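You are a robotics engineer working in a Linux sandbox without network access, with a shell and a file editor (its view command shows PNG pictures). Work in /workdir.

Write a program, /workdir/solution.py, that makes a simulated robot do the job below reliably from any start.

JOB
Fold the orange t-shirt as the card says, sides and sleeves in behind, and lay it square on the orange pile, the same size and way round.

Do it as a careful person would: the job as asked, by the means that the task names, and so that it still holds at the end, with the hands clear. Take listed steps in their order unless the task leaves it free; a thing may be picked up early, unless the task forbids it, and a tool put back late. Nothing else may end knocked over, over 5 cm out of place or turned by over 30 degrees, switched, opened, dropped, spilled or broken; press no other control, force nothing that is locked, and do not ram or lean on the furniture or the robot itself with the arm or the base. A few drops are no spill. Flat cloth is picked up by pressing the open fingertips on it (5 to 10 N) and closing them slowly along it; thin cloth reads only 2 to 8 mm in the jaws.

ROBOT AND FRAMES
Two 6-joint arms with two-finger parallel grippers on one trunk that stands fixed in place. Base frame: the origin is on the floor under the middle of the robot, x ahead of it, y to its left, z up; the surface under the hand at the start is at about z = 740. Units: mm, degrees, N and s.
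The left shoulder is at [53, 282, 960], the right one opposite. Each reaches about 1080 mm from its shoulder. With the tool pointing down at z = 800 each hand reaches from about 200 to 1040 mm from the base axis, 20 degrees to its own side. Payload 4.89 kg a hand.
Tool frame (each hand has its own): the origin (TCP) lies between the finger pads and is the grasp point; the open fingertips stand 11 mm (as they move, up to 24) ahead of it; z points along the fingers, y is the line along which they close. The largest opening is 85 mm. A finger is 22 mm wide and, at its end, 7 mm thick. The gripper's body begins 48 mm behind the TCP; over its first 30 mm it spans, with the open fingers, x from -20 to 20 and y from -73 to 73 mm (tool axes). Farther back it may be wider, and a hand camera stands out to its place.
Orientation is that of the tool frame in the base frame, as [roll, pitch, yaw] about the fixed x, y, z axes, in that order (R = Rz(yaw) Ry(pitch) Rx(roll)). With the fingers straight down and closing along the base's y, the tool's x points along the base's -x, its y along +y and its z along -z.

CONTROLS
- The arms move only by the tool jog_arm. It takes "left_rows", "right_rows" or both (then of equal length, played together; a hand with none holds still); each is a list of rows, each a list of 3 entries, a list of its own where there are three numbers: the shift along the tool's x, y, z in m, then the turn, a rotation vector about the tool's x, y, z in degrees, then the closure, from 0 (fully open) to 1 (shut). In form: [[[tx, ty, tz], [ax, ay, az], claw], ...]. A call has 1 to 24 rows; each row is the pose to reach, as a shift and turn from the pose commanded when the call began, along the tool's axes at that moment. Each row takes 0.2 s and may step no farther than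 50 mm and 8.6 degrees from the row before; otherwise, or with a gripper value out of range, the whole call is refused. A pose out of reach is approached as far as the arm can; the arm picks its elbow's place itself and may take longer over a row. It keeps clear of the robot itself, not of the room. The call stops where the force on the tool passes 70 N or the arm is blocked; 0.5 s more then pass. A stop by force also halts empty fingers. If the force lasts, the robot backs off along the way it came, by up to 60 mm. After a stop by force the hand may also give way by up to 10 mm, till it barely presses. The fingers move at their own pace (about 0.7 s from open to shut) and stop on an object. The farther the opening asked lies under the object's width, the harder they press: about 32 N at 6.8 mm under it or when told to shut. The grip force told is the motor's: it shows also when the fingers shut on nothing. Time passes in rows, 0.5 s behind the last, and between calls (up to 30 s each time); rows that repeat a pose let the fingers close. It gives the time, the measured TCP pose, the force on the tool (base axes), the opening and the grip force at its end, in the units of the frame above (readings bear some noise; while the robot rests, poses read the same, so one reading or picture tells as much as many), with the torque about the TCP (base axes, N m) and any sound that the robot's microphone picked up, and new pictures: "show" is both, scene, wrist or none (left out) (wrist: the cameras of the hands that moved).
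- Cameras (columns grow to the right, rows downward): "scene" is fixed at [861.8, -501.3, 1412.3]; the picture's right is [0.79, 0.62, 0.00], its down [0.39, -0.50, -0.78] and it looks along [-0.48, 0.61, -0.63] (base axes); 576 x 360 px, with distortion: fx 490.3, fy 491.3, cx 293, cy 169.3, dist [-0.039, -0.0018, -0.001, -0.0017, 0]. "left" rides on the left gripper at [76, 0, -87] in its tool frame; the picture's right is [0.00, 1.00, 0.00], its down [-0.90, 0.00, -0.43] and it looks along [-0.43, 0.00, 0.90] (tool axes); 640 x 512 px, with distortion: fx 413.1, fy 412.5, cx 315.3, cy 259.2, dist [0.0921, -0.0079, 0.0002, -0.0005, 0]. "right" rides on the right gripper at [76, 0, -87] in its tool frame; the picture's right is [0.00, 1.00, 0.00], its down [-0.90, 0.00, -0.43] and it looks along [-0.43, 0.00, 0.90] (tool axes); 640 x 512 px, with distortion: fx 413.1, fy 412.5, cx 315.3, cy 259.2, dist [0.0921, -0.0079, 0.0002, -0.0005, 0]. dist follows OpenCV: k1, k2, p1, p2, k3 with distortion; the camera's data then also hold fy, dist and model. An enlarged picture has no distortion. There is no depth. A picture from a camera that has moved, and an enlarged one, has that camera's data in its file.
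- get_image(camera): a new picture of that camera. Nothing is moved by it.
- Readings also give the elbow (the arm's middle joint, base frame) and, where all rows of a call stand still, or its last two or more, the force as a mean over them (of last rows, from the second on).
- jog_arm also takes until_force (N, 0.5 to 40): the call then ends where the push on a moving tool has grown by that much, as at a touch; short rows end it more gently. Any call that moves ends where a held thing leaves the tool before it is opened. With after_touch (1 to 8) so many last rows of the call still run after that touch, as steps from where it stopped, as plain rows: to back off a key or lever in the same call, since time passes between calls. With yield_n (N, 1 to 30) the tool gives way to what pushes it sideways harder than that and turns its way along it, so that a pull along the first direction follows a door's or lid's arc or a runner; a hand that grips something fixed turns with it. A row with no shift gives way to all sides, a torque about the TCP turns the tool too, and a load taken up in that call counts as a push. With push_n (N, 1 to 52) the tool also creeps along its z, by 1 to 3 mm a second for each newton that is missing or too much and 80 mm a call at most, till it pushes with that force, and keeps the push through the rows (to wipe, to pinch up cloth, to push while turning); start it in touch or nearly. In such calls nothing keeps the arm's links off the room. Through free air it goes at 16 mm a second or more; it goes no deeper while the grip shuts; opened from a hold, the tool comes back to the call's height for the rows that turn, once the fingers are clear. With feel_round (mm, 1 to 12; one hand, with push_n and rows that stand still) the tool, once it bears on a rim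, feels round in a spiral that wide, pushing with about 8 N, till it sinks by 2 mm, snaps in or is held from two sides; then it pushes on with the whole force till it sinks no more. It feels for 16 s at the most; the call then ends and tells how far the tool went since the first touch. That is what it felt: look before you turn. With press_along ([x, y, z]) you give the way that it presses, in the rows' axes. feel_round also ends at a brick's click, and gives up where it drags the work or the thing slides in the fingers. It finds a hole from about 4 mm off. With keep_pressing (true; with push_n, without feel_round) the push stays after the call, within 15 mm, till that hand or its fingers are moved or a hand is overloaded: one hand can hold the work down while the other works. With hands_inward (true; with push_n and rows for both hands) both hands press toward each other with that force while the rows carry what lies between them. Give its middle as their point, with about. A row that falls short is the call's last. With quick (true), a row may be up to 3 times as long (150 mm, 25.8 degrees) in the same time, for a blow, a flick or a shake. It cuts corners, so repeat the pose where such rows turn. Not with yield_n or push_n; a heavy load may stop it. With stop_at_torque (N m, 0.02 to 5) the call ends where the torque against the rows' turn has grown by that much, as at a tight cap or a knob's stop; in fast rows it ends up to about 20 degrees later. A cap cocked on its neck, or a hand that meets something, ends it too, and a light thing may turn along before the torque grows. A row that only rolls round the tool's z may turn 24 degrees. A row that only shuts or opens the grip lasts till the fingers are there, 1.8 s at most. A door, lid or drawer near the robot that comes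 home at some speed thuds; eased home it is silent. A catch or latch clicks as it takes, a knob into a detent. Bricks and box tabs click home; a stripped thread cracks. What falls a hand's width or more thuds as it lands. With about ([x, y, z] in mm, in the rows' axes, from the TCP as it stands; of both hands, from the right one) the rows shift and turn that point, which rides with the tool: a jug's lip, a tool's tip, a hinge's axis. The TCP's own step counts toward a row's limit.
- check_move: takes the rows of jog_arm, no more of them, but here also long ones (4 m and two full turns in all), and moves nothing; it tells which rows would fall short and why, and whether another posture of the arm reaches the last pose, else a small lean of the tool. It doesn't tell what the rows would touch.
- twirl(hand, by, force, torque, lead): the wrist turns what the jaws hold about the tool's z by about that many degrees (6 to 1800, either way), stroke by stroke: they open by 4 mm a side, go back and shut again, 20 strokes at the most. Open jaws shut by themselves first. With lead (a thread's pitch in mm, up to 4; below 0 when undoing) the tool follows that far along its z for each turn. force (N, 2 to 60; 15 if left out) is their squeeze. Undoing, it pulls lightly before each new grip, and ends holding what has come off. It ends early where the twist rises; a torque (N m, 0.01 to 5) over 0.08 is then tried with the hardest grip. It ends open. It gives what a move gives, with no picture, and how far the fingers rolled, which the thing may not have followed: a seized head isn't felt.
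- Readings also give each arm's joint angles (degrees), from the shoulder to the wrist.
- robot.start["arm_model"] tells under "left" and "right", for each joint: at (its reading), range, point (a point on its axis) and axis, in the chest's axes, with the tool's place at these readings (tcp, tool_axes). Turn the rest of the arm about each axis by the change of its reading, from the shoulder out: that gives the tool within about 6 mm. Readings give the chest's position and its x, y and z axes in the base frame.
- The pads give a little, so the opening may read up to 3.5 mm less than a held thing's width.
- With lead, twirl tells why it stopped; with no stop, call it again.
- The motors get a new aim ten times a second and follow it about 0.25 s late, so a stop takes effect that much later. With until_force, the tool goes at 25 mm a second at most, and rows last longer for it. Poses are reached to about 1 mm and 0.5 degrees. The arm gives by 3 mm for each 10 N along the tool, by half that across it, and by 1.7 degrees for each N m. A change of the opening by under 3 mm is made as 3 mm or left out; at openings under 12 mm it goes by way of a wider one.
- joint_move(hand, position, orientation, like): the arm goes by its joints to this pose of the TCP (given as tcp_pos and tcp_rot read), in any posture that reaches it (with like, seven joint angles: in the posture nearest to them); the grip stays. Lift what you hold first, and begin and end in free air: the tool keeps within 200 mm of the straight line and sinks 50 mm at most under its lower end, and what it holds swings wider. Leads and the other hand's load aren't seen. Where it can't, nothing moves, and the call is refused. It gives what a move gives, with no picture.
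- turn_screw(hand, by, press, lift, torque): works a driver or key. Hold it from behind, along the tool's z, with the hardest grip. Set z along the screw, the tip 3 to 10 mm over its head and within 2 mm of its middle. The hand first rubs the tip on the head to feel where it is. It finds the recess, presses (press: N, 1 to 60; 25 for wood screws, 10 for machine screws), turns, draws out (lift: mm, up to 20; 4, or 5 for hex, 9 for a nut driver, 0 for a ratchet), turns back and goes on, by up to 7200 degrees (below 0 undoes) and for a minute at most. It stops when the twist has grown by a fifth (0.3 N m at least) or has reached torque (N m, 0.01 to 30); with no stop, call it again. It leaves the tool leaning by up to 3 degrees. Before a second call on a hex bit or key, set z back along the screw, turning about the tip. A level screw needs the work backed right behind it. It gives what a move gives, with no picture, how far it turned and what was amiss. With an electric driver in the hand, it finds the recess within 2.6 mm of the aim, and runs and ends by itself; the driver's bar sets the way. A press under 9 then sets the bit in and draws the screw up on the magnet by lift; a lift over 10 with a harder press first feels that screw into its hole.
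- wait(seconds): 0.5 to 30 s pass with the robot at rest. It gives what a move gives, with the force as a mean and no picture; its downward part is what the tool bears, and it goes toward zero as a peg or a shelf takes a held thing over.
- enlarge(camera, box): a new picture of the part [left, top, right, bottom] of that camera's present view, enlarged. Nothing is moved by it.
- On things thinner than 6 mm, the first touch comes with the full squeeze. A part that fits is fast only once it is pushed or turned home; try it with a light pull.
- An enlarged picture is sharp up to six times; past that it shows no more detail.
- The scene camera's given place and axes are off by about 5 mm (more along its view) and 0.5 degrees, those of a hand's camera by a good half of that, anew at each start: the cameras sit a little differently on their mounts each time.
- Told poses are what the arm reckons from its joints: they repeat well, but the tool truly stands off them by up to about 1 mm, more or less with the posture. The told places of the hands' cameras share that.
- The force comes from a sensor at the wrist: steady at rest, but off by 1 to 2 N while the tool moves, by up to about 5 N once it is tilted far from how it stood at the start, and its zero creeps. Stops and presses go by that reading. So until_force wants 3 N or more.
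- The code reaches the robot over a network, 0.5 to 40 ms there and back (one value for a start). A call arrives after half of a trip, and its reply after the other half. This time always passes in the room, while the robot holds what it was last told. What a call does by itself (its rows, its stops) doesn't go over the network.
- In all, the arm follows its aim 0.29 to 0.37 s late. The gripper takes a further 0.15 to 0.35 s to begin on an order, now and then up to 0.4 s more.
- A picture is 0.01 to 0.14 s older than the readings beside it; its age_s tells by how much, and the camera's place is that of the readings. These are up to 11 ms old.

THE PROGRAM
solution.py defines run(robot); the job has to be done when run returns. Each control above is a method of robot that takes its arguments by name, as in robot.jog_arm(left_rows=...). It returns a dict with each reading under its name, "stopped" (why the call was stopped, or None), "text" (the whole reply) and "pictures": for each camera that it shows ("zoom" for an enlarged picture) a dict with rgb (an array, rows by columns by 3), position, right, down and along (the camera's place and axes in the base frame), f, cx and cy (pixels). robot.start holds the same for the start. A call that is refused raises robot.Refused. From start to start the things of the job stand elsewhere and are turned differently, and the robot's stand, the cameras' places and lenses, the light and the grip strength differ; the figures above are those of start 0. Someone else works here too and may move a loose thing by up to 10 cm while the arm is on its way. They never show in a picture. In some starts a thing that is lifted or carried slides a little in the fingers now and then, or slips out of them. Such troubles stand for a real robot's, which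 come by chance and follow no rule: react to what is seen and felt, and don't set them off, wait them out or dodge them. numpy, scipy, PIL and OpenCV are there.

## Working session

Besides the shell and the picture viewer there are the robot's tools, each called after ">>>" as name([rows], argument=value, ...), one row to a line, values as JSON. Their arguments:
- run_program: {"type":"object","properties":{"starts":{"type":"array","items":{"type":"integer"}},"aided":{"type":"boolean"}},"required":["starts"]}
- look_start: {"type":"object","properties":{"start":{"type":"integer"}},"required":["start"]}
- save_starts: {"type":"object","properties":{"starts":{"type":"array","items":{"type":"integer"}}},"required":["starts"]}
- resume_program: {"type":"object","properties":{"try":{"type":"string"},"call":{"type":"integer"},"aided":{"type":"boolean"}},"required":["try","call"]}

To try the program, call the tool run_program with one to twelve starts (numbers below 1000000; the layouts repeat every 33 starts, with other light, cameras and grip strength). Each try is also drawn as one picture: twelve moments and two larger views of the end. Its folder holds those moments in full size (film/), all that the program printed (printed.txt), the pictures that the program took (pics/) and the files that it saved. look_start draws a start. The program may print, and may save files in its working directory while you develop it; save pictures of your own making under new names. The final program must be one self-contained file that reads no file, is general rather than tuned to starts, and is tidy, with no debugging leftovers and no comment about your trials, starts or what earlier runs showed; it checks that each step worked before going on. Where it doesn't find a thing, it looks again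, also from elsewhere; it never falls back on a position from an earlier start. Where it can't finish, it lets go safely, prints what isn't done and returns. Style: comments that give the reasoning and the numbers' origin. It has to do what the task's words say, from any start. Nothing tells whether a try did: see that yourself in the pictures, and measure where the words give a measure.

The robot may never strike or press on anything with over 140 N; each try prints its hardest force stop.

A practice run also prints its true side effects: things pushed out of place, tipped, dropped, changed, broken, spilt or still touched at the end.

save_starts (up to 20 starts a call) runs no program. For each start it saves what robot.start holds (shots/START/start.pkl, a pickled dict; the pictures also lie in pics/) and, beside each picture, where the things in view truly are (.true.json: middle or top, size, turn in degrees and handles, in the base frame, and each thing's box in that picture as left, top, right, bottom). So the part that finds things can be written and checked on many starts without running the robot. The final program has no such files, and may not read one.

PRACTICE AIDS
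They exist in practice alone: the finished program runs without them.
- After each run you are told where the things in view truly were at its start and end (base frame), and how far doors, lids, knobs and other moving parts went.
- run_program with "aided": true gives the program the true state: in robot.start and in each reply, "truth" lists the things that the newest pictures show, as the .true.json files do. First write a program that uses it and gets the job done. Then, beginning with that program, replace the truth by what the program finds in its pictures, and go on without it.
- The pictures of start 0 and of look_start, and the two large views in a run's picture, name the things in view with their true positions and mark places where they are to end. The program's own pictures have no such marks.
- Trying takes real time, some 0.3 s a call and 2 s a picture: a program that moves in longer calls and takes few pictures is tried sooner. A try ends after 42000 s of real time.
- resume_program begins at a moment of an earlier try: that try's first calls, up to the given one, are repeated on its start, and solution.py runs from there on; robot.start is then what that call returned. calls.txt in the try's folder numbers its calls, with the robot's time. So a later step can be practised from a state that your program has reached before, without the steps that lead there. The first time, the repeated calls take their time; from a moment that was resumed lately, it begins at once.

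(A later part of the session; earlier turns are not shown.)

```bash
cd /workdir && cat src/c_arms.py src/d_job.py
```

```text
# -------------------------------------------------------------------------------------- arms

Pose = namedtuple('Pose', 'tip R opening')  # `tip` is the point between the fingertips
OPEN = 85.0
CAMERA = np.array([76.0, 0.0, -87.0])       # in the tool frame; it looks 25.5 degrees toward the fingers
BASE = {hand: np.array([60.0, 420.0 * SIDE[hand], 960.0]) for hand in HANDS}  # first joint, from arm_model
LONGEST = 807.0   # shoulder to first wrist joint: 817 with the elbow straight
NEAREST = 285.0   # wrist to the first joint's axis: any nearer and the arm meets the trunk


def turn(axis, degrees):
    return Rotation.from_rotvec(np.radians(degrees) * unit(axis)).as_matrix()


def upright(yaw):
    """Fingers straight down and closing across this heading, with the camera behind them."""
    return turn(Z, yaw) @ np.diag([-1.0, 1.0, -1.0])


def leaning(R, toward, degrees):
    """The tool with its wrist tipped toward a level direction."""
    return turn(np.cross(Z, toward), degrees) @ R


def shifted(pose, by):
    return pose._replace(tip=pose.tip + by)


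def tip_ahead(opening):
    """The fingers swing on 57 mm links: their tips stand 24 mm ahead of the TCP shut, 11 mm open."""
    return 24.0 - 57.0 + np.sqrt(57.0 ** 2 - (opening / 2 - 5) ** 2)


def tcp(pose):
    return pose.tip - pose.R[:, 2] * tip_ahead(pose.opening)


def swing(a, b):
    """The turn from one pose to the other, as a rotation vector in the first one's axes."""
    return Rotation.from_matrix(a.R.T @ b.R).as_rotvec(degrees=True)


def blend(a, b, share):
    R = a.R @ Rotation.from_rotvec(share * swing(a, b), degrees=True).as_matrix()
    return Pose(a.tip + share * (b.tip - a.tip), R, b.opening)


def homeward(hand, point):
    return unit((BASE[hand] - point) * (X + Y))


def strain(hand, pose):
    """By how many mm a pose is too far for the arm (above 0) or too near (below 0); else 0.

    By arm_model the wrist lies 242 mm behind the TCP and 134 mm beside the arm's plane, and the
    last link before it is 100 mm long.
    """
    x, y, z = tcp(pose) - 242.0 * pose.R[:, 2] - BASE[hand]
    radius = np.hypot(x, y)
    if radius < NEAREST:
        return radius - NEAREST
    plane = np.arctan2(y, x) + SIDE[hand] * np.arcsin(134.0 / radius)
    ahead, up = pose.R[:2, 2] @ (np.cos(plane), np.sin(plane)), pose.R[2, 2]
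    link = 100.0 / np.hypot(ahead, up)
    return max(0.0, np.hypot(np.sqrt(radius ** 2 - 134.0 ** 2) + link * up, z - link * ahead) - LONGEST)


def reachable(hand, pose):
    """The pose, leaned about its fingertips as little as brings it within the arm's reach."""
    way = np.sign(strain(hand, pose))
    if not way:
        return pose
    best = leaning(upright(0), way * homeward(hand, pose.tip), 65)[:, 2]  # more lean gains nothing
    axis = np.cross(pose.R[:, 2], best)
    least, most = 0.0, np.degrees(np.arccos(pose.R[:, 2] @ best))
    for _ in range(8):
        middle = (least + most) / 2
        if way * strain(hand, pose._replace(R=turn(axis, middle) @ pose.R)) > 0:
            least = middle
        else:
            most = middle
    return pose._replace(R=turn(axis, most) @ pose.R)


def eye(hand, target, height, aside=0.0):
    """A pose whose camera looks down at the target, from as nearly above it as the arm gets."""
    place = target + height * (Z - 0.3 * X) + aside * Y  # from a little behind, the tool is upright
    for _ in range(40):
        sight = target - place
        slant = np.degrees(np.arctan2(np.hypot(*sight[:2]), height))
        R = leaning(leaning(upright(0), X, 25.5), -sight * (X + Y), slant)
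        pose = Pose(place + R @ (tip_ahead(OPEN) * Z - CAMERA), R, OPEN)
        way = np.sign(strain(hand, pose))
        if not way:
            break
        place = place + 15.0 * way * homeward(hand, place)
    return pose


class Arms:
    """Moves the hands through poses given in the base frame."""

    def __init__(self, robot):
        self.robot = robot
        self.reading = robot.start
        self.opening = {hand: min(OPEN, robot.start[hand + '_opening']) for hand in HANDS}

    def pose(self, hand):
        """The pose last commanded: the measured one, less the 0.3 mm per N that a push gives."""
        R = Rotation.from_euler('xyz', self.reading[hand + '_tcp_rot'], degrees=True).as_matrix()
        push = self.reading[hand + '_wrist_force'][2]
        place = np.array(self.reading[hand + '_tcp_pos']) - (0.3 * push if push > 3.5 else 0) * Z
        return Pose(place + R[:, 2] * tip_ahead(self.opening[hand]), R, self.opening[hand])

    def holds(self, hand):
        """Shut fingers read 0.0 on nothing, and at least one step of 0.4 mm on cloth."""
        return self.opening[hand] == 0 and self.reading[hand + '_opening'] > 0.2

    def route(self, ways, step, degrees):
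        """One {hand: pose} for each row, with no row over `step` mm or `degrees` long."""
        def length(a, b):
            return max(max(np.linalg.norm(tcp(b[hand]) - tcp(a[hand])) / step,
                           np.linalg.norm(swing(a[hand], b[hand])) / degrees) for hand in ways)

        def between(a, b):
            count = int(length(a, b)) + 1
            return [{hand: blend(a[hand], b[hand], k / count) for hand in ways} for k in range(1, count + 1)]

        def in_reach(row):
            return {hand: reachable(hand, pose) for hand, pose in row.items()}

        rows = [{hand: self.pose(hand) for hand in ways}]
        for goal in zip(*ways.values()):
            for row in between(rows[-1], in_reach(dict(zip(ways, goal)))):
                rows += between(rows[-1], in_reach(row))  # leaning on the way can lengthen a row
        return rows[1:]

    def move(self, ways, step=42.0, quick=False, show=None, **options):
        """Take the hands together through their lists of poses; the fingers lead the way.

        Rows keep a margin under the limits of 50 mm and 8.6 degrees (three times that if quick).
        """
        rows = self.route(ways, *((110.0, 20.0) if quick else (step, 7.6)))
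        if quick:
            rows += rows[-1:] * 2  # time to come to rest
            options['quick'] = True
        while rows:
            part, rows = rows[:24], rows[24:]
            for hand in ways:
                start = self.pose(hand)
                options[hand + '_rows'] = [[(start.R.T @ (tcp(row[hand]) - tcp(start)) / 1000).tolist(),
                                            swing(start, row[hand]).tolist(),
                                            float(1 - row[hand].opening / OPEN)] for row in part]
            if show and not rows:
                options['show'] = show
            try:
                self.reading = self.robot.jog_arm(**options)
            except self.robot.Refused as refusal:
                raise Trouble(f'a move was refused: {refusal}') from refusal
            self.opening.update({hand: pose.opening for hand, pose in part[-1].items()})
            if self.reading['stopped']:
                raise Trouble(self.reading['stopped'])
            if 'short by' in self.reading['text']:
                raise Trouble('a pose was out of reach')

    def views(self, ways, **options):
        """Move, and give what the cameras of the moved hands then see."""
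        self.move(ways, show='wrist', **options)
        return [View(self.reading['pictures'][hand]) for hand in ways]


# ---------------------------------------------------------------------------- handling cloth

# A pinch at an edge: the inner finger stands `bite` mm inside it, the outer one `gap` mm outside.
# `out` points off the cloth, and `thickness` is what the shut fingers are expected to hold.
Grip = namedtuple('Grip', 'edge out R bite gap thickness')


def closing(grip):
    """The poses of a pinch. The inner finger stays put and holds the cloth down, while the outer
    one, which the lean makes the lower, scrapes along the table and so gets under every layer."""
    across = grip.R[:, 1]
    widest, narrowest = grip.bite + grip.gap, grip.thickness + 3.5
    poses = []
    # Steps of 4.5 mm or more: the fingers do not follow a change of under 3 mm faithfully.
    for opening in [*np.linspace(widest, narrowest, int((widest - narrowest) / 4.5) + 1), 0, 0, 0, 0]:
        half = max(opening, grip.thickness) / 2
        # The lowest corner of the outer finger (7 mm thick, 22 wide) passes 3.5 mm over the table;
        # the push finds the rest.
        height = 3.5 + abs(across[2]) * (half + 7) + abs(grip.R[2, 0]) * 11
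        tip = grip.edge + grip.out * (abs(across @ grip.out) * half - grip.bite) + height * Z
        poses.append(Pose(tip, grip.R, opening))
    return poses


def fold_path(start, way, run, longest, R, leans, top, count):
    """The poses that take a held edge from `start` over a crease `run` mm off along `way`.

    The path is a tent, not a half circle: the slack rolls the crease over and leaves the lower
    layer where it is. Both hands keep abreast, so the one with the shorter run waits at each end.
    """
    poses = []
    for share in np.linspace(0, 1, count + 1)[1:]:
        past = np.clip(longest * (2 * share - 1), -run, run)
        height = np.interp(past, (-run, run), (4, top)) + 0.9 * (np.hypot(run, 15) - np.hypot(past, 15))
        lean = np.interp(share, (1 / 6, 5 / 6), leans)
        poses.append(Pose(start + way * (run + past) + height * Z, leaning(R, way, lean), 0))
    return poses


def along_crease(out, side, lean, aside=0.0):
    """The tool closing across a crease, its camera to the left (1) or right (-1) of heading `out`,
    tipped by `aside` toward the camera and by `lean` toward `out`."""
    end = out + 90 * side
    return leaning(leaning(upright(end + 180), heading(end), aside), heading(out), lean)


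# ----------------------------------------------------------------------------------- the job

Stage = namedtuple('Stage', 'name corners height')  # the outline, and the height of its edges
STAGES = (Stage('open shirt', outline(), 3.0),
          Stage('shirt with one side folded', outline(True), 4.0),
          Stage('shirt with both sides folded', outline(True, True), 6.0),
          Stage('folded packet', packet_outline(), 10.0))
OPEN_SHIRT, ONE_SIDE, STRIP, PACKET = STAGES
TRIES = 4


class Job:
    def __init__(self, robot):
        self.arms = Arms(robot)
        self.views = []      # the last look at the shirt
        self.stage = OPEN_SHIRT
        self.shirt = None    # frame: origin in the middle of the hem, later of the packet's crease
        self.pile = None     # frame: origin in the middle of the top piece
        self.nearest = None  # the table comes at least this near (x), as the open shirt lay on it
        self.outcome = None  # the (stage, frame) that the fold under way should leave
        self.laid = False

    # -------- looking

    def look(self, target, height=480.0, apart=150.0):
        """Both cameras on one place, one from each side, so that their errors partly cancel."""
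        return self.arms.views({hand: [eye(hand, target, height, SIDE[hand] * apart)] for hand in HANDS}, quick=True)

    def survey(self):
        """Find the pile and the shirt, from high above the table."""
        for x, y in ((620, -170), (500, -280), (720, -60), (560, 150)):
            self.views = self.arms.views({hand: [eye(hand, Frame((x, y), 0)(0, SIDE[hand] * 200), 550.0, SIDE[hand] * 30)]
                                          for hand in HANDS}, quick=True)
            rough, whole = find_pile(self.views)
            if rough and not whole:
                rough, whole = find_pile(self.arms.views({'right': [eye('right', rough(0, 0, PILE_HEIGHT), 330.0)]}, quick=True))
            if whole:
                self.pile = rough
                break
        else:
            raise Trouble('the pile was not found')
        self.shirt = search(self.views, OPEN_SHIRT.corners, range(-48, 49, 6), self.pile)
        self.recognise([(OPEN_SHIRT, self.shirt)], self.views)
        self.nearest = self.shirt(*OPEN_SHIRT.corners.T)[:, 0].min()

    def recognise(self, guesses, views=None):
        """Look at the shirt and take on the (stage, frame) that it fits best."""
        stage, frame = guesses[0]
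        for height, apart in ((480.0, 150.0), (560.0, 220.0), (420.0, 180.0)):
            self.views = views or self.look(frame(*middle_of(stage.corners)), height, apart)
            views = None
            found = []
            for stage, guess in guesses:
                frame = search(self.views, stage.corners, guess.yaw + np.arange(-24, 25, 6), self.pile)
                frame = fit(self.views, frame, stage.corners, stage.height)
                found.append((mismatch(self.views, frame, stage.corners, stage.height), stage, frame))
            wrong, stage, frame = min(found, key=lambda entry: entry[0])
            if wrong < 0.15:
                self.stage, self.shirt = stage, frame
                return
        raise Trouble(f'nothing on the table looks like the {guesses[0][0].name}')

    # -------- taking hold and letting go

    def pinch(self, grips):
        """Take hold of the shirt's edges, after a last look from just above them."""
        poses = {hand: closing(grip) for hand, grip in grips.items()}
        views = self.arms.views({hand: [shifted(poses[hand][0], height * Z) for height in (90, 35)] for hand in grips})
        if mismatch(views, self.shirt, self.stage.corners, self.stage.height, slack=12.0) > 0.25:
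            raise Trouble('the shirt is no longer where it was seen')
        self.arms.move({hand: [shifted(poses[hand][0], 12 * Z), poses[hand][0]] for hand in grips}, step=25.0)
        self.arms.move({hand: poses[hand][:1] * 3 + poses[hand] for hand in grips}, push_n=7)
        self.check_hold(grips)

    def check_hold(self, hands):
        for hand in hands:
            if not self.arms.holds(hand):
                raise Trouble(f'the {hand} hand holds no cloth')

    def let_go(self, hands, way, opening, slide):
        """Open where the hands are, then slide off the edge before rising, so as not to lift it."""
        steps = ((1, 1), (2, 2), (3, 3), (4, 4), (slide / 2, 5), (slide, 6), (slide + 3, 40), (slide + 6, 80))
        self.arms.move({hand: [shifted(self.arms.pose(hand), far * way + up * Z)._replace(opening=opening)
                               for far, up in steps] for hand in hands})

    def back_off(self):
        """Let go of whatever is held, where it is, and raise both hands."""
        try:
            poses = {hand: self.arms.pose(hand) for hand in HANDS}
            self.arms.move({hand: [shifted(pose, max(0, min(up, TABLE + 160 - pose.tip[2])) * Z)
                                   ._replace(opening=max(pose.opening, 40)) for up in (1, 2, 3, 4, 160)]
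                            for hand, pose in poses.items()}, step=30.0)
        except Trouble as trouble:
            print('While backing off:', trouble)

    # -------- the steps; each gives the stage and frame that it should have left

    def fold_side(self, side):
        shirt, out = self.shirt, side * self.shirt.V
        sleeve, hem = HANDS[::side]  # the arm of this side reaches over the other, to the sleeve
        # For each hand: its place on the edge, its bite, and its lean at the end, when the fingers
        # trail the edge so that it lies flat. The sleeve's hand needs its lean for reach.
        holds = {sleeve: (336.0, 261.0, 22.0, 15.0), hem: (16.0, 166.5, 18.0, 25.0)}
        R = upright(shirt.yaw)
        self.pinch({hand: Grip(shirt(u, side * v), out, leaning(R, out, 5), bite, 12.0, 3.0)
                    for hand, (u, v, bite, _) in holds.items()})
        room = self.room_needed() if side > 0 else 0.0
        shirt = shirt.moved(0, room)
        runs = {hand: v - bite - HALF_WIDTH for hand, (_, v, bite, _) in holds.items()}
        ways = {}
        for hand, (u, v, bite, lean) in holds.items():
            start = shirt(u, side * (v - bite + 1.5))
            drag = [Pose(start + 5 * Z - far * out, leaning(R, out, 5), 0) for far in np.arange(room, 0, -15.0)]
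            ways[hand] = drag + fold_path(start, -out, runs[hand], runs[sleeve], R, (-5, lean), 12.0, 16)
        self.outcome = (ONE_SIDE if side > 0 else STRIP), shirt
        self.arms.move(ways)
        self.let_go(HANDS, -out, 20.0, 30.0)

    def room_needed(self):
        """How far to draw the shirt to the left for the fingers, 50 mm wide, to pass the pile."""
        for room in np.arange(0.0, 90.0, 15.0):
            u, v = self.pile.local(self.shirt((336, 16), (room - 261, room - 166.5)))
            gaps = np.hypot(np.maximum(abs(u) - PILE_SIZE[0] / 2, 0), np.maximum(abs(v) - PILE_SIZE[1] / 2, 0))
            if gaps.min() > 50:
                break
        return room

    def fold_hem(self):
        shirt, bite = self.shirt, 20.0
        spread = HALF_WIDTH - 18  # the fingers, 22 mm wide, stay just inside the side creases
        R = {hand: upright(shirt.yaw - SIDE[hand] * 90) for hand in HANDS}  # cameras outward
        # The gap is narrow, as the table may end a finger's width behind the hem.
        self.pinch({hand: Grip(shirt(0, SIDE[hand] * spread), -shirt.U, leaning(R[hand], -shirt.U, 10), bite, 10.0, 3.0)
                    for hand in HANDS})
        run = CREASE - bite + 2
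        self.outcome = PACKET, shirt.moved(CREASE, 0)
        self.arms.move({hand: fold_path(shirt(bite - 2, SIDE[hand] * spread), shirt.U, run, run, R[hand], (-10, 15), 20.0, 20)
                        for hand in HANDS})
        self.let_go(HANDS, shirt.U, 20.0, 30.0)

    def measure_packet(self):
        """The frame with its origin right on the crease, and the packet's length."""
        crease, collar = packet_ends(self.views, self.shirt, PACKET.height)
        return self.shirt.moved(crease, 0), collar - crease

    def turn_round(self):
        """Slide the packet round like a trailer: pushed sideways at its crease, it turns about a
        point 160 mm behind it, and that point can only be drawn straight after the crease."""
        packet, _ = self.measure_packet()
        axle = packet(160, 0)
        final = np.clip(self.pile.yaw, -10, 10) - 180
        # The goal lies between the arms and near enough for both, but the crease (185 mm from that
        # point at its corners) stays on the table, and the collar (115 mm) clear of the pile.
        beside_pile = self.pile(*np.meshgrid(*[(-size / 2, size / 2) for size in PILE_SIZE]))[..., 1].max()
        goal = np.array([max(520.0, self.nearest + 175), max(-30.0, beside_pile + 135)])
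        course = np.clip(bearing(axle[:2] - goal), packet.yaw - 30, min(packet.yaw + 30, 24))
        pull = max(60.0, (axle[0] - goal[0]) / heading(course)[0])
        # Clockwise, so that the hand passes on the side away from the pile.
        legs = ((course, 40, 5), (course, pull - 40, int(pull / 35)), (final, 45, 28))
        self.pinch({'left': Grip(packet(), -packet.U, along_crease(packet.yaw + 180, 1, 20), 24.0, 22.0, 6.0)})
        poses, yaw = [], packet.yaw
        for goal, length, count in legs:
            for yaw in np.linspace(yaw, goal, count + 1)[1:]:
                axle = axle - heading(yaw) * length / count
                packet = Frame(axle, yaw).moved(-160, 0)
                poses.append(Pose(packet(21, 0, 10), along_crease(yaw + 180, 1, 20), 0))
        try:
            self.arms.move({'left': poses})
        finally:  # the packet has turned as far as the hand has
            hand = self.arms.pose('left')
            self.shirt = Frame(hand.tip, bearing(hand.R[:, 0]) + 90).moved(-21, 0)
        self.let_go(['left'], -packet.U, 34.0, 40.0)

    def lay_on_pile(self):
        packet, length = self.measure_packet()
        out, bite, spread = packet.yaw + 180, 28.0, 68.0
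        end = -length / 2 + 20  # the crease comes to lie 20 mm beyond the fingertips

        def held(frame, hand, u, height, lean):
            R = along_crease(frame.yaw, SIDE[hand], lean, aside[hand])
            return Pose(frame(u, SIDE[hand] * spread, height), R, 0)

        # The left hand takes hold with the lean that it needs to reach the pile, so as not to twist
        # its corner there; with over 25 degrees its camera would be close to the table.
        aside = {'left': 15.0, 'right': 5.0}
        while aside['left'] < 25 and strain('left', held(self.pile, 'left', end, PILE_HEIGHT + 18, -20)) > 0:
            aside['left'] += 2.5
        here = Frame(packet(), wrapped(out))
        self.pinch({hand: Grip(here(0, SIDE[hand] * spread), here.U, along_crease(out, SIDE[hand], 20, aside[hand]), bite, 22.0, 6.0)
                    for hand in HANDS})
        # Peel it off the table, back over itself, until it hangs 20 mm above the pile's top.
        lift = ((-28, 40, 20), (-60, 130, 10), (-120, 200, 0), (-150, 290, 0))
        self.arms.move({hand: [held(here, hand, *point) for point in lift] for hand in HANDS}, step=35.0)
        self.check_hold(HANDS)
        here = here.moved(-150, 0)
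        for _ in range(TRIES):
            far = 110.0
            while far > 0 and np.linalg.norm((self.pile(far, spread) - BASE['left'])[:2]) > 1085:
                far -= 5
            there = self.pile.moved(far, 0)
            frames = [Frame(here.origin + share * (there.origin - here.origin), here.yaw + share * wrapped(there.yaw - here.yaw))
                      for share in np.linspace(0, 1, int(np.linalg.norm(there.origin - here.origin) / 30) + 3)[1:]]
            views = self.arms.views({hand: [held(frame, hand, 0, 290, 0) for frame in frames + frames[-1:] * 2] for hand in HANDS})
            self.check_hold(HANDS)
            here = there
            pile, whole = find_pile(views)
            if whole:
                self.pile = pile
                break
        # The collar end touches down at the far edge; the path is longer than the packet, which
        # draws it smooth, and the fingers lean back to lay the crease down flat.
        drape = ((far, 205, 0), (far - 20, 185, -5), (min(60, far - 40), 160, -10), (min(20, far - 55), 125, -15), (min(-20, far - 70), 85, -20), (-60, 45, -20), (end, 18, -20))
        self.arms.move({hand: [held(self.pile, hand, u, PILE_HEIGHT + height, lean) for u, height, lean in drape] for hand in HANDS}, step=22.0)
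        self.check_hold(HANDS)
        self.let_go(HANDS, -self.pile.U, 34.0, 45.0)
        self.laid = True

    # -------- the whole

    def next_step(self):
        if self.stage is OPEN_SHIRT:
            return self.fold_side(1)
        if self.stage is ONE_SIDE:
            return self.fold_side(-1)
        if self.stage is STRIP:
            return self.fold_hem()
        if abs(wrapped(self.shirt.yaw)) < 90:
            return self.turn_round()
        return self.lay_on_pile()

    def do(self):
        troubles = 0
        while True:
            self.outcome = None
            try:
                self.next_step()
            except Trouble as trouble:
                troubles += 1
                print(f'Trouble with the {self.stage.name}: {trouble}')
                self.back_off()
                if troubles > TRIES:
                    raise
            if self.laid:
                return
            self.recognise([guess for guess in (self.outcome, (self.stage, self.shirt)) if guess])


def run(robot):
    job = Job(robot)
    try:
        job.survey()
        job.do()
    except Trouble as trouble:
        print(f'Not done: the shirt is not folded and on its pile ({trouble}).')
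    job.back_off()
```

```bash
cd /workdir && cat dev/build.py dev/r.py dev/exp.py; ls dev; ls; cat dev/layouts.py
```

```text
import sys,glob
s=''.join(open(f).read() for f in sorted(glob.glob('/workdir/src/*.py')))
for extra in sys.argv[1:]: s+='\n\n'+open('/workdir/dev/'+extra+'.py').read()
open('/workdir/solution.py','w').write(s); compile(s,'solution.py','exec'); print(len(s.split('\n')),'lines')
RESUME = dict(pile=(673.1,-405.1,-2), nearest=401, stage=3, shirt=(739.5,-0.8,180.3), call=26)
E = dict(bite=36, spread=68, aside=(10, 10), lean=12, gap=16, push=9)
def _lay(self):
    packet, length = self.measure_packet()
    out, bite, spread, aside = packet.yaw + 180, E['bite'], E['spread'], dict(zip(HANDS, E['aside']))
    def held(frame, hand, u, height, lean):
        return Pose(frame(u, SIDE[hand] * spread, height), along_crease(frame.yaw, SIDE[hand], lean, aside[hand]), 0)
    here = Frame(packet(), wrapped(out))
    grips = {hand: Grip(here(0, SIDE[hand] * spread), here.U, along_crease(out, SIDE[hand], E['lean'], aside[hand]), bite, E['gap'], 6.0) for hand in HANDS}
    poses = {hand: closing(grip) for hand, grip in grips.items()}
    self.arms.move({hand: [shifted(poses[hand][0], h * Z) for h in (90, 35)] for hand in grips})
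    self.arms.move({hand: [shifted(poses[hand][0], 12 * Z), poses[hand][0]] for hand in grips}, step=25.0, show='wrist'); _tell(self, here, 'down')
    self.arms.move({hand: poses[hand][:1] * 3 + poses[hand] for hand in grips}, push_n=E['push'], show='wrist'); print(_state(self)); _tell(self, here, 'pinched')
    lift = ((-bite, 40, E['lean']), (-60, 130, 10), (-120, 200, 0), (-150, 290, 0), (-150, 290, 0), (-150, 290, 0))
    self.arms.move({hand: [held(here, hand, *point) for point in lift] for hand in HANDS}, step=35.0, show='both'); print(_state(self)); _tell(self, here.moved(-150, 0), 'hang')
    self.laid = True
    raise SystemExit
Job.lay_on_pile = _lay
_run2 = run
def run(robot):
    try: _run2(robot)
    except SystemExit: pass
base.py
build.py
chk.py
clear.py
exp.py
layouts.py
log.py
offline.py
pilecal.py
r.py
resume.py
sheet.py
sheet0.png
sheet1.png
sheet2.png
sheet3.png
sheet4.png
sheet5.png
survey.py
tips.py
top.py
tvis.py
v.png
vis.py
dev
pics
runs
shots
solution.py
src
start0
LAYOUTS = [[430.5, 61.0, -10.5, 675.0, -403.0, -2.0], [431.0, 15.5, -2.7, 548.0, -481.0, 3.0], [392.0, 19.5, 11.3, 639.0, -355.0, -5.0], [413.5, 38.0, -15.2, 605.0, -465.0, -20.0], [467.5, 84.5, 1.6, 514.0, -279.0, 0.0], [289.0, -52.5, -2.2, 521.0, -560.0, -25.0], [390.0, -38.5, 3.4, 703.0, -498.0, 27.0], [400.0, 43.5, -19.0, 613.0, -468.0, 24.0], [382.5, -22.0, 18.1, 611.0, -407.0, -28.0], [491.0, -74.5, -1.6, 595.0, -422.0, 9.0], [339.0, 110.5, -16.4, 494.0, -372.0, -10.0], [398.5, 93.0, 7.1, 624.0, -365.0, -13.0], [412.0, -5.5, 9.7, 581.0, -365.0, 0.0], [321.5, 64.5, 2.2, 646.0, -420.0, 2.0], [433.0, 98.0, -16.5, 509.0, -365.0, -7.0], [356.0, 8.5, 8.5, 557.0, -437.0, 5.0], [415.5, -23.5, -5.7, 659.0, -474.0, 11.0], [376.5, -41.5, -1.5, 531.0, -477.0, 20.0], [498.5, 82.5, 2.3, 599.0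, -353.0, -5.0], [424.0, -111.5, 12.7, 547.0, -443.0, -23.0], [418.0, -68.5, 1.8, 606.0, -448.0, 16.0], [334.0, 84.0, 11.5, 523.0, -271.0, 17.0], [415.5, -46.5, -0.9, 653.0, -503.0, 26.0], [437.0, 127.0, -18.4, 530.0, -362.0, 4.0], [405.5, 76.5, 12.7, 584.0, -357.0, -8.0], [521.0, 83.0, 7.6, 711.0, -395.0, 19.0], [391.0, -35.0, -3.4, 558.0, -450.0, -5.0], [452.5, -73.5, 0.2, 600.0, -395.0, 10.0], [427.5, 40.5, 5.7, 676.0, -395.0, 0.0], [378.5, 135.5, 10.8, 521.0, -348.0, 24.0], [381.0, 74.0, -3.8, 519.0, -397.0, -21.0], [324.5, 146.0, -7.4, 604.0, -409.0, 27.0], [486.0, -104.5, 3.4, 805.0, -470.0, 19.0]]
```

```bash
cd /workdir && cat dev/log.py dev/resume.py dev/vis.py dev/top.py dev/survey.py dev/offline.py; ls runs; ls runs/025_start0 runs/025_start0/pics | head -100; cat runs/025_start0/printed.txt
```

```text
# ---- practice logging
def _truth(r, name='orange t-shirt'):
    T = r.get('truth') or []
    T = T['things'] if isinstance(T, dict) else T
    return [t for t in T if t['name'] == name]
_S = {'calls': 0, 'pile': None}
def _tell(job, F, tag):
    r = job.arms.reading; uv = lambda p: [int(round(a)) for a in (*F.local(np.array(p)), p[2] - TABLE)]
    t = _truth(r)
    if t:
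        t = t[0]; print(f'      {tag} truth own', [uv(c) for c in t['own_corners']], 'neck', uv(t['neck']), 'corners', [uv(c) for c in t['corners']], 'top', t['top_z'] - TABLE)
    P = _truth(r, 'folded orange t-shirt')
    if P:
        p = max(P, key=lambda t: t['centre'][2])
        if p['centre'][2] > 785: _S['pile'] = Frame(p['centre'], wrapped(p['yaw'] + 90))
def _wrap(name, after):
    f = getattr(Job, name)
    def g(self, *a, **k):
        out = f(self, *a, **k); after(self, out, *a); return out
    setattr(Job, name, g)
def _state(job):
    r = job.arms.reading
    return f"t {r['time_s']} call {_S['calls']} " + ' '.join(f"{h[0]}: w {r[h + '_opening']} g {r[h + '_grasp_force']} F {r[h + '_wrist_force']}" for h in HANDS)
def _rec(job, out, *a):
    pts, ns = border(job.stage.corners); off = edge_offsets(job.views, job.shirt, pts, ns, job.stage.height, 20)
    cut = np.r_[0, np.nonzero(np.abs(np.diff(ns, axis=0)).sum(1) > 1e-6)[0] + 1, len(pts)]; txt = ''
    for a, b in zip(cut, cut[1:]):
        if b - a > 15: txt += ' ' + str([None if np.isnan(c).all() else int(round(np.nanmedian(c))) for c in np.array_split(off[a:b], 5)]).replace(' ', '')
    print('SEEN', job.stage.name, np.round(job.shirt.origin[:2], 1), round(job.shirt.yaw, 1), _state(job).split(' l:')[0], 'edges', txt); _tell(job, job.shirt, 'seen')
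_wrap('recognise', _rec)
_wrap('pinch', lambda job, out, *a: print('   pinched', _state(job)))
_let_go = Job.let_go
def _lg(job, *a): print('   holds', _state(job)); _let_go(job, *a)
Job.let_go = _lg
_wrap('measure_packet', lambda job, out: (print('   packet', np.round(out[0].origin[:2], 1), round(out[0].yaw, 1), 'length %.1f' % out[1]), _tell(job, out[0], 'packet')))
_mismatch = mismatch
def mismatch(views, frame, corners, height, slack=9.0):
    m = _mismatch(views, frame, corners, height, slack); g = fit(views, frame, corners, height)
    print('      mismatch %.2f' % m, 'refit', np.round([*frame.local(g(*middle_of(corners))) - middle_of(corners), g.yaw - frame.yaw], 1) if slack != 9 else '')
    return m
_find_print = find_print
def find_print(view, height):
    f, whole = _find_print(view, height); T = _S['pile']
    print('      print', whole, None if f is None else np.round([*f.origin[:2], f.yaw], 1), '' if f is None or T is None else 'err %s' % np.round([*T.local(f.origin), f.yaw - T.yaw], 1))
    return f, whole
_move = Arms.move
def _counted(robot):
    class R:
        Refused = robot.Refused; start = robot.start
        def __getattr__(s, n):
            def f(**k):
                _S['calls'] += 1; r = getattr(robot, n)(**k)
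                for l in r['text'].split('\n'):
                    if 'short by' in l or 'sound' in l: print('   !!', l[:250])
                P = _truth(r, 'folded orange t-shirt')
                if P and max(t['centre'][2] for t in P) > 785:
                    p = max(P, key=lambda t: t['centre'][2]); _S['pile'] = Frame(p['centre'], wrapped(p['yaw'] + 90))
                return r
            return f
    return R()
def inspect(job):
    P = _S['pile'] or job.pile
    job.look(P(0, 0, 80), 330.0, 130.0); _tell(job, P, 'END')
    near = along_crease(P.yaw, -1, 0)
    job.arms.views({'left': [Pose(P(0, 290, 110), leaning(upright(P.yaw - 90), P.V, 35), OPEN)], 'right': [eye('right', P(0, 0, 80), 300.0)]}, quick=True)
_run = run
_init = Job.__init__
def _keep(self, robot): _init(self, robot); _S['job'] = self
Job.__init__ = _keep
def run(robot):
    _run(_counted(robot))
    try: inspect(_S['job'])
    except Trouble as t: print('inspect', t)
def _resume_survey(self):
    self.pile = Frame(RESUME['pile'][:2], RESUME['pile'][2]); self.nearest = RESUME['nearest']
    self.stage = STAGES[RESUME['stage']]; self.shirt = Frame(RESUME['shirt'][:2], RESUME['shirt'][2]); _S['calls'] = RESUME['call']
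    self.recognise([(self.stage, self.shirt)], [View(self.arms.reading['pictures'][h]) for h in HANDS])
Job.survey = _resume_survey
import numpy as np, cv2, json, glob, sys, os
def load(path):
    c=json.load(open(path[:-4]+'.json')); c={k:(np.array(v,float) if isinstance(v,list) else v) for k,v in c.items()}
    c['rgb']=cv2.imread(path)[:,:,::-1].copy(); return c
def project(c,P):
    d=np.asarray(P,float)-c['position']; z=d@c['along']; x=d@c['right']/z; y=d@c['down']/z
    k1,k2,p1,p2,k3=c.get('dist',[0]*5); r2=x*x+y*y; g=1+k1*r2+k2*r2*r2+k3*r2**3
    xd=x*g+2*p1*x*y+p2*(r2+2*x*x); yd=y*g+p1*(r2+2*y*y)+2*p2*x*y
    u=c['f']*xd+c['cx']; v=c.get('fy',c['f'])*yd+c['cy']; bad=(z<=0)|(r2>2)
    return np.where(bad,-1e4,u),np.where(bad,-1e4,v)
def ortho(c,ctr,z,half=(300,300),ang=0,s=1.0):
    a=np.radians(ang); U=np.array([np.cos(a),np.sin(a),0]); V=np.array([-np.sin(a),np.cos(a),0])
    uu,vv=np.meshgrid(np.arange(half[0],-half[0],-1/s),np.arange(half[1],-half[1],-1/s),indexing='ij')
    P=np.array([ctr[0],ctr[1],z])+uu[...,None]*U+vv[...,None]*V
    u,v=project(c,P); return cv2.remap(c['rgb'],u.astype('f4'),v.astype('f4'),cv2.INTER_LINEAR)
def sheet(fs,out='/workdir/dev/v.png',cols=3,w=640,flip=True):
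    ims=[]
    for f in fs:
        im=cv2.imread(f)
        if flip and 'scene' not in f and 'film' not in f: im=im[::-1,::-1]
        h=int(w*0.8); sc=min(w/im.shape[1],h/im.shape[0]); im=cv2.resize(im,None,fx=sc,fy=sc,interpolation=cv2.INTER_AREA)
        o=np.zeros((h,w,3),'u1'); o[:im.shape[0],:im.shape[1]]=im[:h,:w]
        cv2.putText(o,os.path.basename(f)[:-4],(5,18),0,0.6,(255,255,255),2); ims.append(o)
    while len(ims)%cols: ims.append(ims[0]*0)
    cv2.imwrite(out,np.vstack([np.hstack(ims[i:i+cols]) for i in range(0,len(ims),cols)]))
if __name__=='__main__':
    run=sorted(glob.glob('/workdir/runs/*'))[-1] if sys.argv[1]=='last' else glob.glob('/workdir/runs/'+sys.argv[1]+'*')[0]
    fs=[f for f in sorted(glob.glob(run+'/pics/*.png')) if not os.path.basename(f).startswith('000')]
    pat=sys.argv[2].split(',') if len(sys.argv)>2 else ['left','right','zoom']
    fs=[f for f in fs if any(p in os.path.basename(f) for p in pat)]
    cols=int(sys.argv[3]) if len(sys.argv)>3 else 3
    print(run,len(fs)); sheet(fs,cols=cols,w=min(640,1600//cols))
import sys,glob,os; sys.path.insert(0,'/workdir/dev')
from vis import *
from layouts import LAYOUTS
def tile(f,L,z,s=1.6):
    o=ortho(load(f),L[3:5],740+z,(160,150),L[5],s)[:,:,::-1].copy()
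    P=lambda u,v:(int((150-v)*s),int((160-u)*s))
    cv2.rectangle(o,P(114.5,94.5),P(-114.5,-94.5),(0,0,255),1); cv2.rectangle(o,P(131.5,111.5),P(-131.5,-111.5),(255,255,255),1)
    cv2.line(o,P(160,0),P(100,0),(0,0,255),1); cv2.line(o,P(-160,0),P(-100,0),(0,0,255),1)
    cv2.putText(o,f.split('/')[-3]+' '+os.path.basename(f)[:-4],(5,16),0,0.5,(255,255,255),1); return o
if __name__=='__main__':
    T=[]
    for a in sys.argv[1:]:
        run,pic,z=a.split(':'); d=glob.glob(f'/workdir/runs/{run}*')[0]; k=int(d.split('start')[-1])%33
        T.append(tile(f'{d}/pics/{pic}.png',LAYOUTS[k],float(z)))
    while len(T)%3: T.append(T[0]*0)
    cv2.imwrite('/workdir/dev/v.png',np.vstack([np.hstack(T[i:i+3]) for i in range(0,len(T),3)]))
LAYOUTS = [[430.5, 61.0, -10.5, 675.0, -403.0, -2.0], [431.0, 15.5, -2.7, 548.0, -481.0, 3.0], [392.0, 19.5, 11.3, 639.0, -355.0, -5.0], [413.5, 38.0, -15.2, 605.0, -465.0, -20.0], [467.5, 84.5, 1.6, 514.0, -279.0, 0.0], [289.0, -52.5, -2.2, 521.0, -560.0, -25.0], [390.0, -38.5, 3.4, 703.0, -498.0, 27.0], [400.0, 43.5, -19.0, 613.0, -468.0, 24.0], [382.5, -22.0, 18.1, 611.0, -407.0, -28.0], [491.0, -74.5, -1.6, 595.0, -422.0, 9.0], [339.0, 110.5, -16.4, 494.0, -372.0, -10.0], [398.5, 93.0, 7.1, 624.0, -365.0, -13.0], [412.0, -5.5, 9.7, 581.0, -365.0, 0.0], [321.5, 64.5, 2.2, 646.0, -420.0, 2.0], [433.0, 98.0, -16.5, 509.0, -365.0, -7.0], [356.0, 8.5, 8.5, 557.0, -437.0, 5.0], [415.5, -23.5, -5.7, 659.0, -474.0, 11.0], [376.5, -41.5, -1.5, 531.0, -477.0, 20.0], [498.5, 82.5, 2.3, 599.0, -353.0, -5.0], [424.0, -111.5, 12.7, 547.0, -443.0, -23.0], [418.0, -68.5, 1.8, 606.0, -448.0, 16.0], [334.0, 84.0, 11.5, 523.0, -271.0, 17.0], [415.5, -46.5, -0.9, 653.0, -503.0, 26.0], [437.0, 127.0, -18.4, 530.0, -362.0, 4.0], [405.5, 76.5, 12.7, 584.0, -357.0,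 -8.0], [521.0, 83.0, 7.6, 711.0, -395.0, 19.0], [391.0, -35.0, -3.4, 558.0, -450.0, -5.0], [452.5, -73.5, 0.2, 600.0, -395.0, 10.0], [427.5, 40.5, 5.7, 676.0, -395.0, 0.0], [378.5, 135.5, 10.8, 521.0, -348.0, 24.0], [381.0, 74.0, -3.8, 519.0, -397.0, -21.0], [324.5, 146.0, -7.4, 604.0, -409.0, 27.0], [486.0, -104.5, 3.4, 805.0, -470.0, 19.0]]
SURVEY = range(33)
class FakeRobot:
    Refused = RuntimeError
    def __init__(s, start):
        s.start = {k: v for k, v in start.items() if k != 'pictures'}; s.state = dict(s.start); s.trace = []; s.t = 0
        s.cmd = {h: (np.array(start[h + '_tcp_pos']), Rotation.from_euler('xyz', start[h + '_tcp_rot'], degrees=True).as_matrix()) for h in HANDS}
    def jog_arm(s, quick=False, **kw):
        n = len(kw.get('left_rows') or kw['right_rows']); base = dict(s.cmd); s.t += 0.5 + 0.2 * n
        for k in range(n):
            for h in HANDS:
                if h + '_rows' in kw:
                    t, a, c = kw[h + '_rows'][k]; p, R = base[h]
                    new = (p + R @ np.array(t) * 1000, R @ Rotation.from_rotvec(a, degrees=True).as_matrix())
                    d = np.linalg.norm(new[0] - s.cmd[h][0]); r = np.degrees(Rotation.from_matrix(s.cmd[h][1].T @ new[1]).magnitude())
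                    if d > (150 if quick else 49) or r > (25 if quick else 8.2): print('   BIG ROW', h, k, round(d), round(r, 1))
                    s.cmd[h] = new; s.state[h + '_opening'] = max(2.0, 85 * (1 - c))
            s.trace.append({h: (*s.cmd[h], 1 - s.state[h + '_opening'] / 85) for h in HANDS})
        for h in HANDS:
            s.state[h + '_tcp_pos'] = s.cmd[h][0]; s.state[h + '_tcp_rot'] = Rotation.from_matrix(s.cmd[h][1]).as_euler('xyz', degrees=True)
        return dict(s.state, stopped=None, text='', pictures={h: None for h in HANDS})

def plan(start, L):
    global View, mismatch, find_pile, packet_ends, search, fit
    pile = Frame(L[3:5], L[5]); View = lambda p: None; mismatch = lambda *a, **k: 0; find_pile = lambda v: (pile, True); packet_ends = lambda *a: (0, 226)
    R = FakeRobot(start); job = Job(R); parts = []
    search = lambda *a: Frame(L[:2], L[2]); fit = lambda v, f, *a: f
    job.survey(); parts.append(('survey', R.trace)); 
    while True:
        R.trace = [R.trace[-1]]; name = job.stage.name[:5] + job.stage.name[10:16]
        job.outcome = None; job.next_step(); res = job.outcome or (job.stage, job.shirt)
        if job.laid:
            job.look(pile(0, 0, 80), 400); parts.append(('lay', R.trace)); break
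        search = lambda *a: res[1]; job.recognise([res]); parts.append((name, R.trace))
    return parts, R.t, job

def run(robot):
    import time
    A = Arms(robot); B = {h: A.pose(h) for h in HANDS}
    for k in SURVEY:
        t0 = time.time(); parts, T, job = plan(robot.start, LAYOUTS[k]); print(k, LAYOUTS[k], 'sim %.0f s' % T, 'cpu %.1f' % (time.time() - t0), 'turned', np.round(job.shirt.origin[:2]), round(job.shirt.yaw))
        for name, tr in parts:
            for lo, hi in ((0, len(tr) // 2), (len(tr) // 2, len(tr) - 1)):
                idx = sorted(set(np.linspace(0, lo, 7).astype(int)) | set(np.linspace(lo, hi, 17).astype(int)))
                rows = {h + '_rows': [[(B[h].R.T @ (tr[i][h][0] - tcp(B[h])) / 1000).tolist(), Rotation.from_matrix(B[h].R.T @ tr[i][h][1]).as_rotvec(degrees=True).tolist(), float(np.clip(tr[i][h][2], 0, 1))] for i in idx] for h in HANDS}
                try: t = robot.check_move(**rows)['text']
                except robot.Refused as e: t = 'REFUSED short ' + str(e)
                if 'short' in t:
                    import re
                    m = re.search(r'row (\d+)', t); i = idx[int(m.group(1)) - 1] if m else 0
                    print('   ', name, f'{i}/{len(tr)}', [np.round(tr[i][h][0]).tolist() for h in HANDS], ' | '.join(l[:190] for l in t.split('\n') if 'short' in l).replace('(1 is at the shoulder)', '').replace('hand would fall short', ''))
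import pickle,sys,types
src=open('/workdir/solution.py').read(); exec(src)
class R:
    Refused=RuntimeError
    start=pickle.load(open('/workdir/shots/0/start.pkl','rb'))
    def check_move(s,**k): return {'text':''}
run(R())
002_start1
004_start0
005_start0
006_start0
007_start0
008_start0
009_start0
010_start0
010_start1
011_start0
012_start0
013_start0
014_start0
015_start0
016_start0
017_start0
017_start1
017_start10
017_start2
017_start3
017_start4
017_start5
017_start6
017_start7
017_start8
017_start9
018_start0
019_start0
020_start0
021_start0
022_start0
023_start0
024_start0
025_start0
026_start0
027_start0
runs/025_start0:
calls.txt
film
film.png
pics
printed.txt
solution.py

runs/025_start0/pics:
026_left.json
026_left.png
026_right.json
026_right.png
027_left.json
027_left.png
037_left.json
037_left.png
037_right.json
037_right.png
038_left.json
038_left.png
038_right.json
038_right.png
044_left.json
044_left.png
044_right.json
044_right.png
050_left.json
050_left.png
050_right.json
050_right.png
051_left.json
051_left.png
051_right.json
051_right.png
      mismatch 0.00 refit 
SEEN folded packet [656.6  19.3] -9.9 t 50.8 call 19 edges  [4,4,3,2,1] [2,2,3,2,2] [-1,0,0,0,-1]
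      seen truth own [[215, -28, 2], [211, 26, 5], [103, -55, 12], [113, 67, 10]] neck [201, 0, 2] corners [[205, 83, 26], [0, 84, 8], [1, -83, 18], [209, -79, 19]] top 34.0
   packet [656.8  19.3] -9.9 length 211.8
      packet truth own [[215, -28, 2], [211, 26, 5], [102, -55, 12], [113, 67, 10]] neck [201, 0, 2] corners [[205, 83, 26], [0, 84, 8], [1, -83, 18], [209, -79, 19]] top 34.0
      mismatch 0.00 refit [-4.7  1.7  1.3]
   pinched t 59.9 call 22 l: w 4.0 g 31.3 F [-2.4, 0.7, 7.2] r: w 85.3 g 0.1 F [-0.3, -0.2, -0.7]
   holds t 68.9 call 24 l: w 3.6 g 31.7 F [0.3, 0.3, 0.4] r: w 85.3 g 0.0 F [0.2, -0.2, -0.3]
      mismatch 0.00 refit 
SEEN folded packet [739.5  -0.8] 180.3 t 73.8 call 26 edges  [1,0,0,0,0] [1,0,1,0,-1] [0,0,4,2,0]
      seen truth own [[217, -29, 4], [214, 26, 6], [111, -59, 12], [119, 65, 11]] neck [210, 0, 2] corners [[9, 80, 14], [6, -80, 20], [208, -82, 5], [210, 78, 19]] top 37.0
   packet [740.   -0.8] 180.3 length 219.8
      packet truth own [[218, -29, 4], [214, 26, 6], [112, -59, 12], [119, 65, 11]] neck [210, 0, 2] corners [[9, 80, 14], [7, -80, 20], [209, -82, 5], [210, 78, 19]] top 37.0
      mismatch 0.02 refit [ 1.9 -3.   0.7]
   pinched t 82.4 call 29 l: w 7.1 g 19.5 F [2.2, -2.2, 8.5] r: w 6.3 g 15.8 F [0.2, 1.1, 8.8]
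      print False None 
      print True [ 680.7 -400.    -1. ] err [5.6 3.2 1. ]
   holds t 93.7 call 32 l: w 6.1 g 16.5 F [-0.5, -0.8, 2.7] r: w 4.8 g 31.4 F [-0.1, 0.4, 0.8]
      END truth own [[90, 66, 67], [71, -57, 64], [32, 66, 77], [32, -35, 78]] neck [110, 15, 64] corners [[110, -76, 69], [98, 105, 70], [-102, 82, 92], [-99, -78, 79]] top 97.0
```

```bash
cd /workdir && python3 dev/top.py 025:050_left:72 025:050_right:72 025:051_right:72 && cat runs/025_start0/calls.txt | cut -c1-200; cat shots/0/pics/000_scene.true.json 2>/dev/null | head -c 3000; ls shots/0 shots/0/pics
```

```text
1 1.7 s jog_arm
2 6.4 s jog_arm
3 7.7 s jog_arm
4 10.7 s jog_arm
5 14.5 s jog_arm
6 16.8 s jog_arm
7 18.6 s jog_arm
8 21.6 s jog_arm
9 22.6 s jog_arm
10 25.7 s jog_arm
11 29.5 s jog_arm
12 31.7 s jog_arm
13 33.7 s jog_arm
14 37.7 s jog_arm
15 38.9 s jog_arm
16 41.9 s jog_arm
17 46.6 s jog_arm
18 48.8 s jog_arm
19 50.8 s jog_arm
20 54.4 s jog_arm
21 55.4 s jog_arm
22 59.9 s jog_arm
23 65.3 s jog_arm
24 68.9 s jog_arm
25 71.7 s jog_arm
26 73.8 s jog_arm
27 77.3 s jog_arm
28 78.4 s jog_arm
29 82.4 s jog_arm
30 85.0 s jog_arm
31 89.5 s jog_arm
32 93.7 s jog_arm
33 96.4 s jog_arm
34 98.4 s jog_arm
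35 100.4 s jog_arm
36 102.5 s jog_arm
{"time_s": 0.0, "things": [{"name": "orange t-shirt", "centre": [658.0, 19.0, 742.0], "corners": [[817.0, 246.0, 743.0], [461.0, 225.0, 742.0], [400.0, -103.0, 742.0], [725.0, -250.0, 743.0]], "top_z": 748.0, "own_corners": [[400.0, -103.0, 742.0], [461.0, 225.0, 742.0], [817.0, 246.0, 743.0], [725.0, -250.0, 743.0]], "lies_open": 1.0, "neck": [857.0, -18.0, 742.0], "box": [221, 174, 518, 364]}, {"name": "folded orange t-shirt", "centre": [675.0, -403.0, 792.0], "size": [189.0, 229.0, 21.0], "yaw": -92.0, "tilt": 0, "foot_top_z": [782.0, 802.0]}, {"name": "folded orange t-shirt", "centre": [681.0, -399.0, 771.0], "size": [189.0, 229.0, 21.0], "yaw": -91.0, "tilt": 0, "foot_top_z": [758.0, 783.0]}, {"name": "folded orange t-shirt", "centre": [675.0, -407.0, 750.0], "size": [189.0, 229.0, 21.0], "yaw": -94.0, "tilt": 0, "foot_top_z": [738.0, 762.0]}]}shots/0:
pics
start.pkl

shots/0/pics:
000_left.json
000_left.png
000_left.true.json
000_right.json
000_right.png
000_right.true.json
000_scene.json
000_scene.png
000_scene.true.json
```

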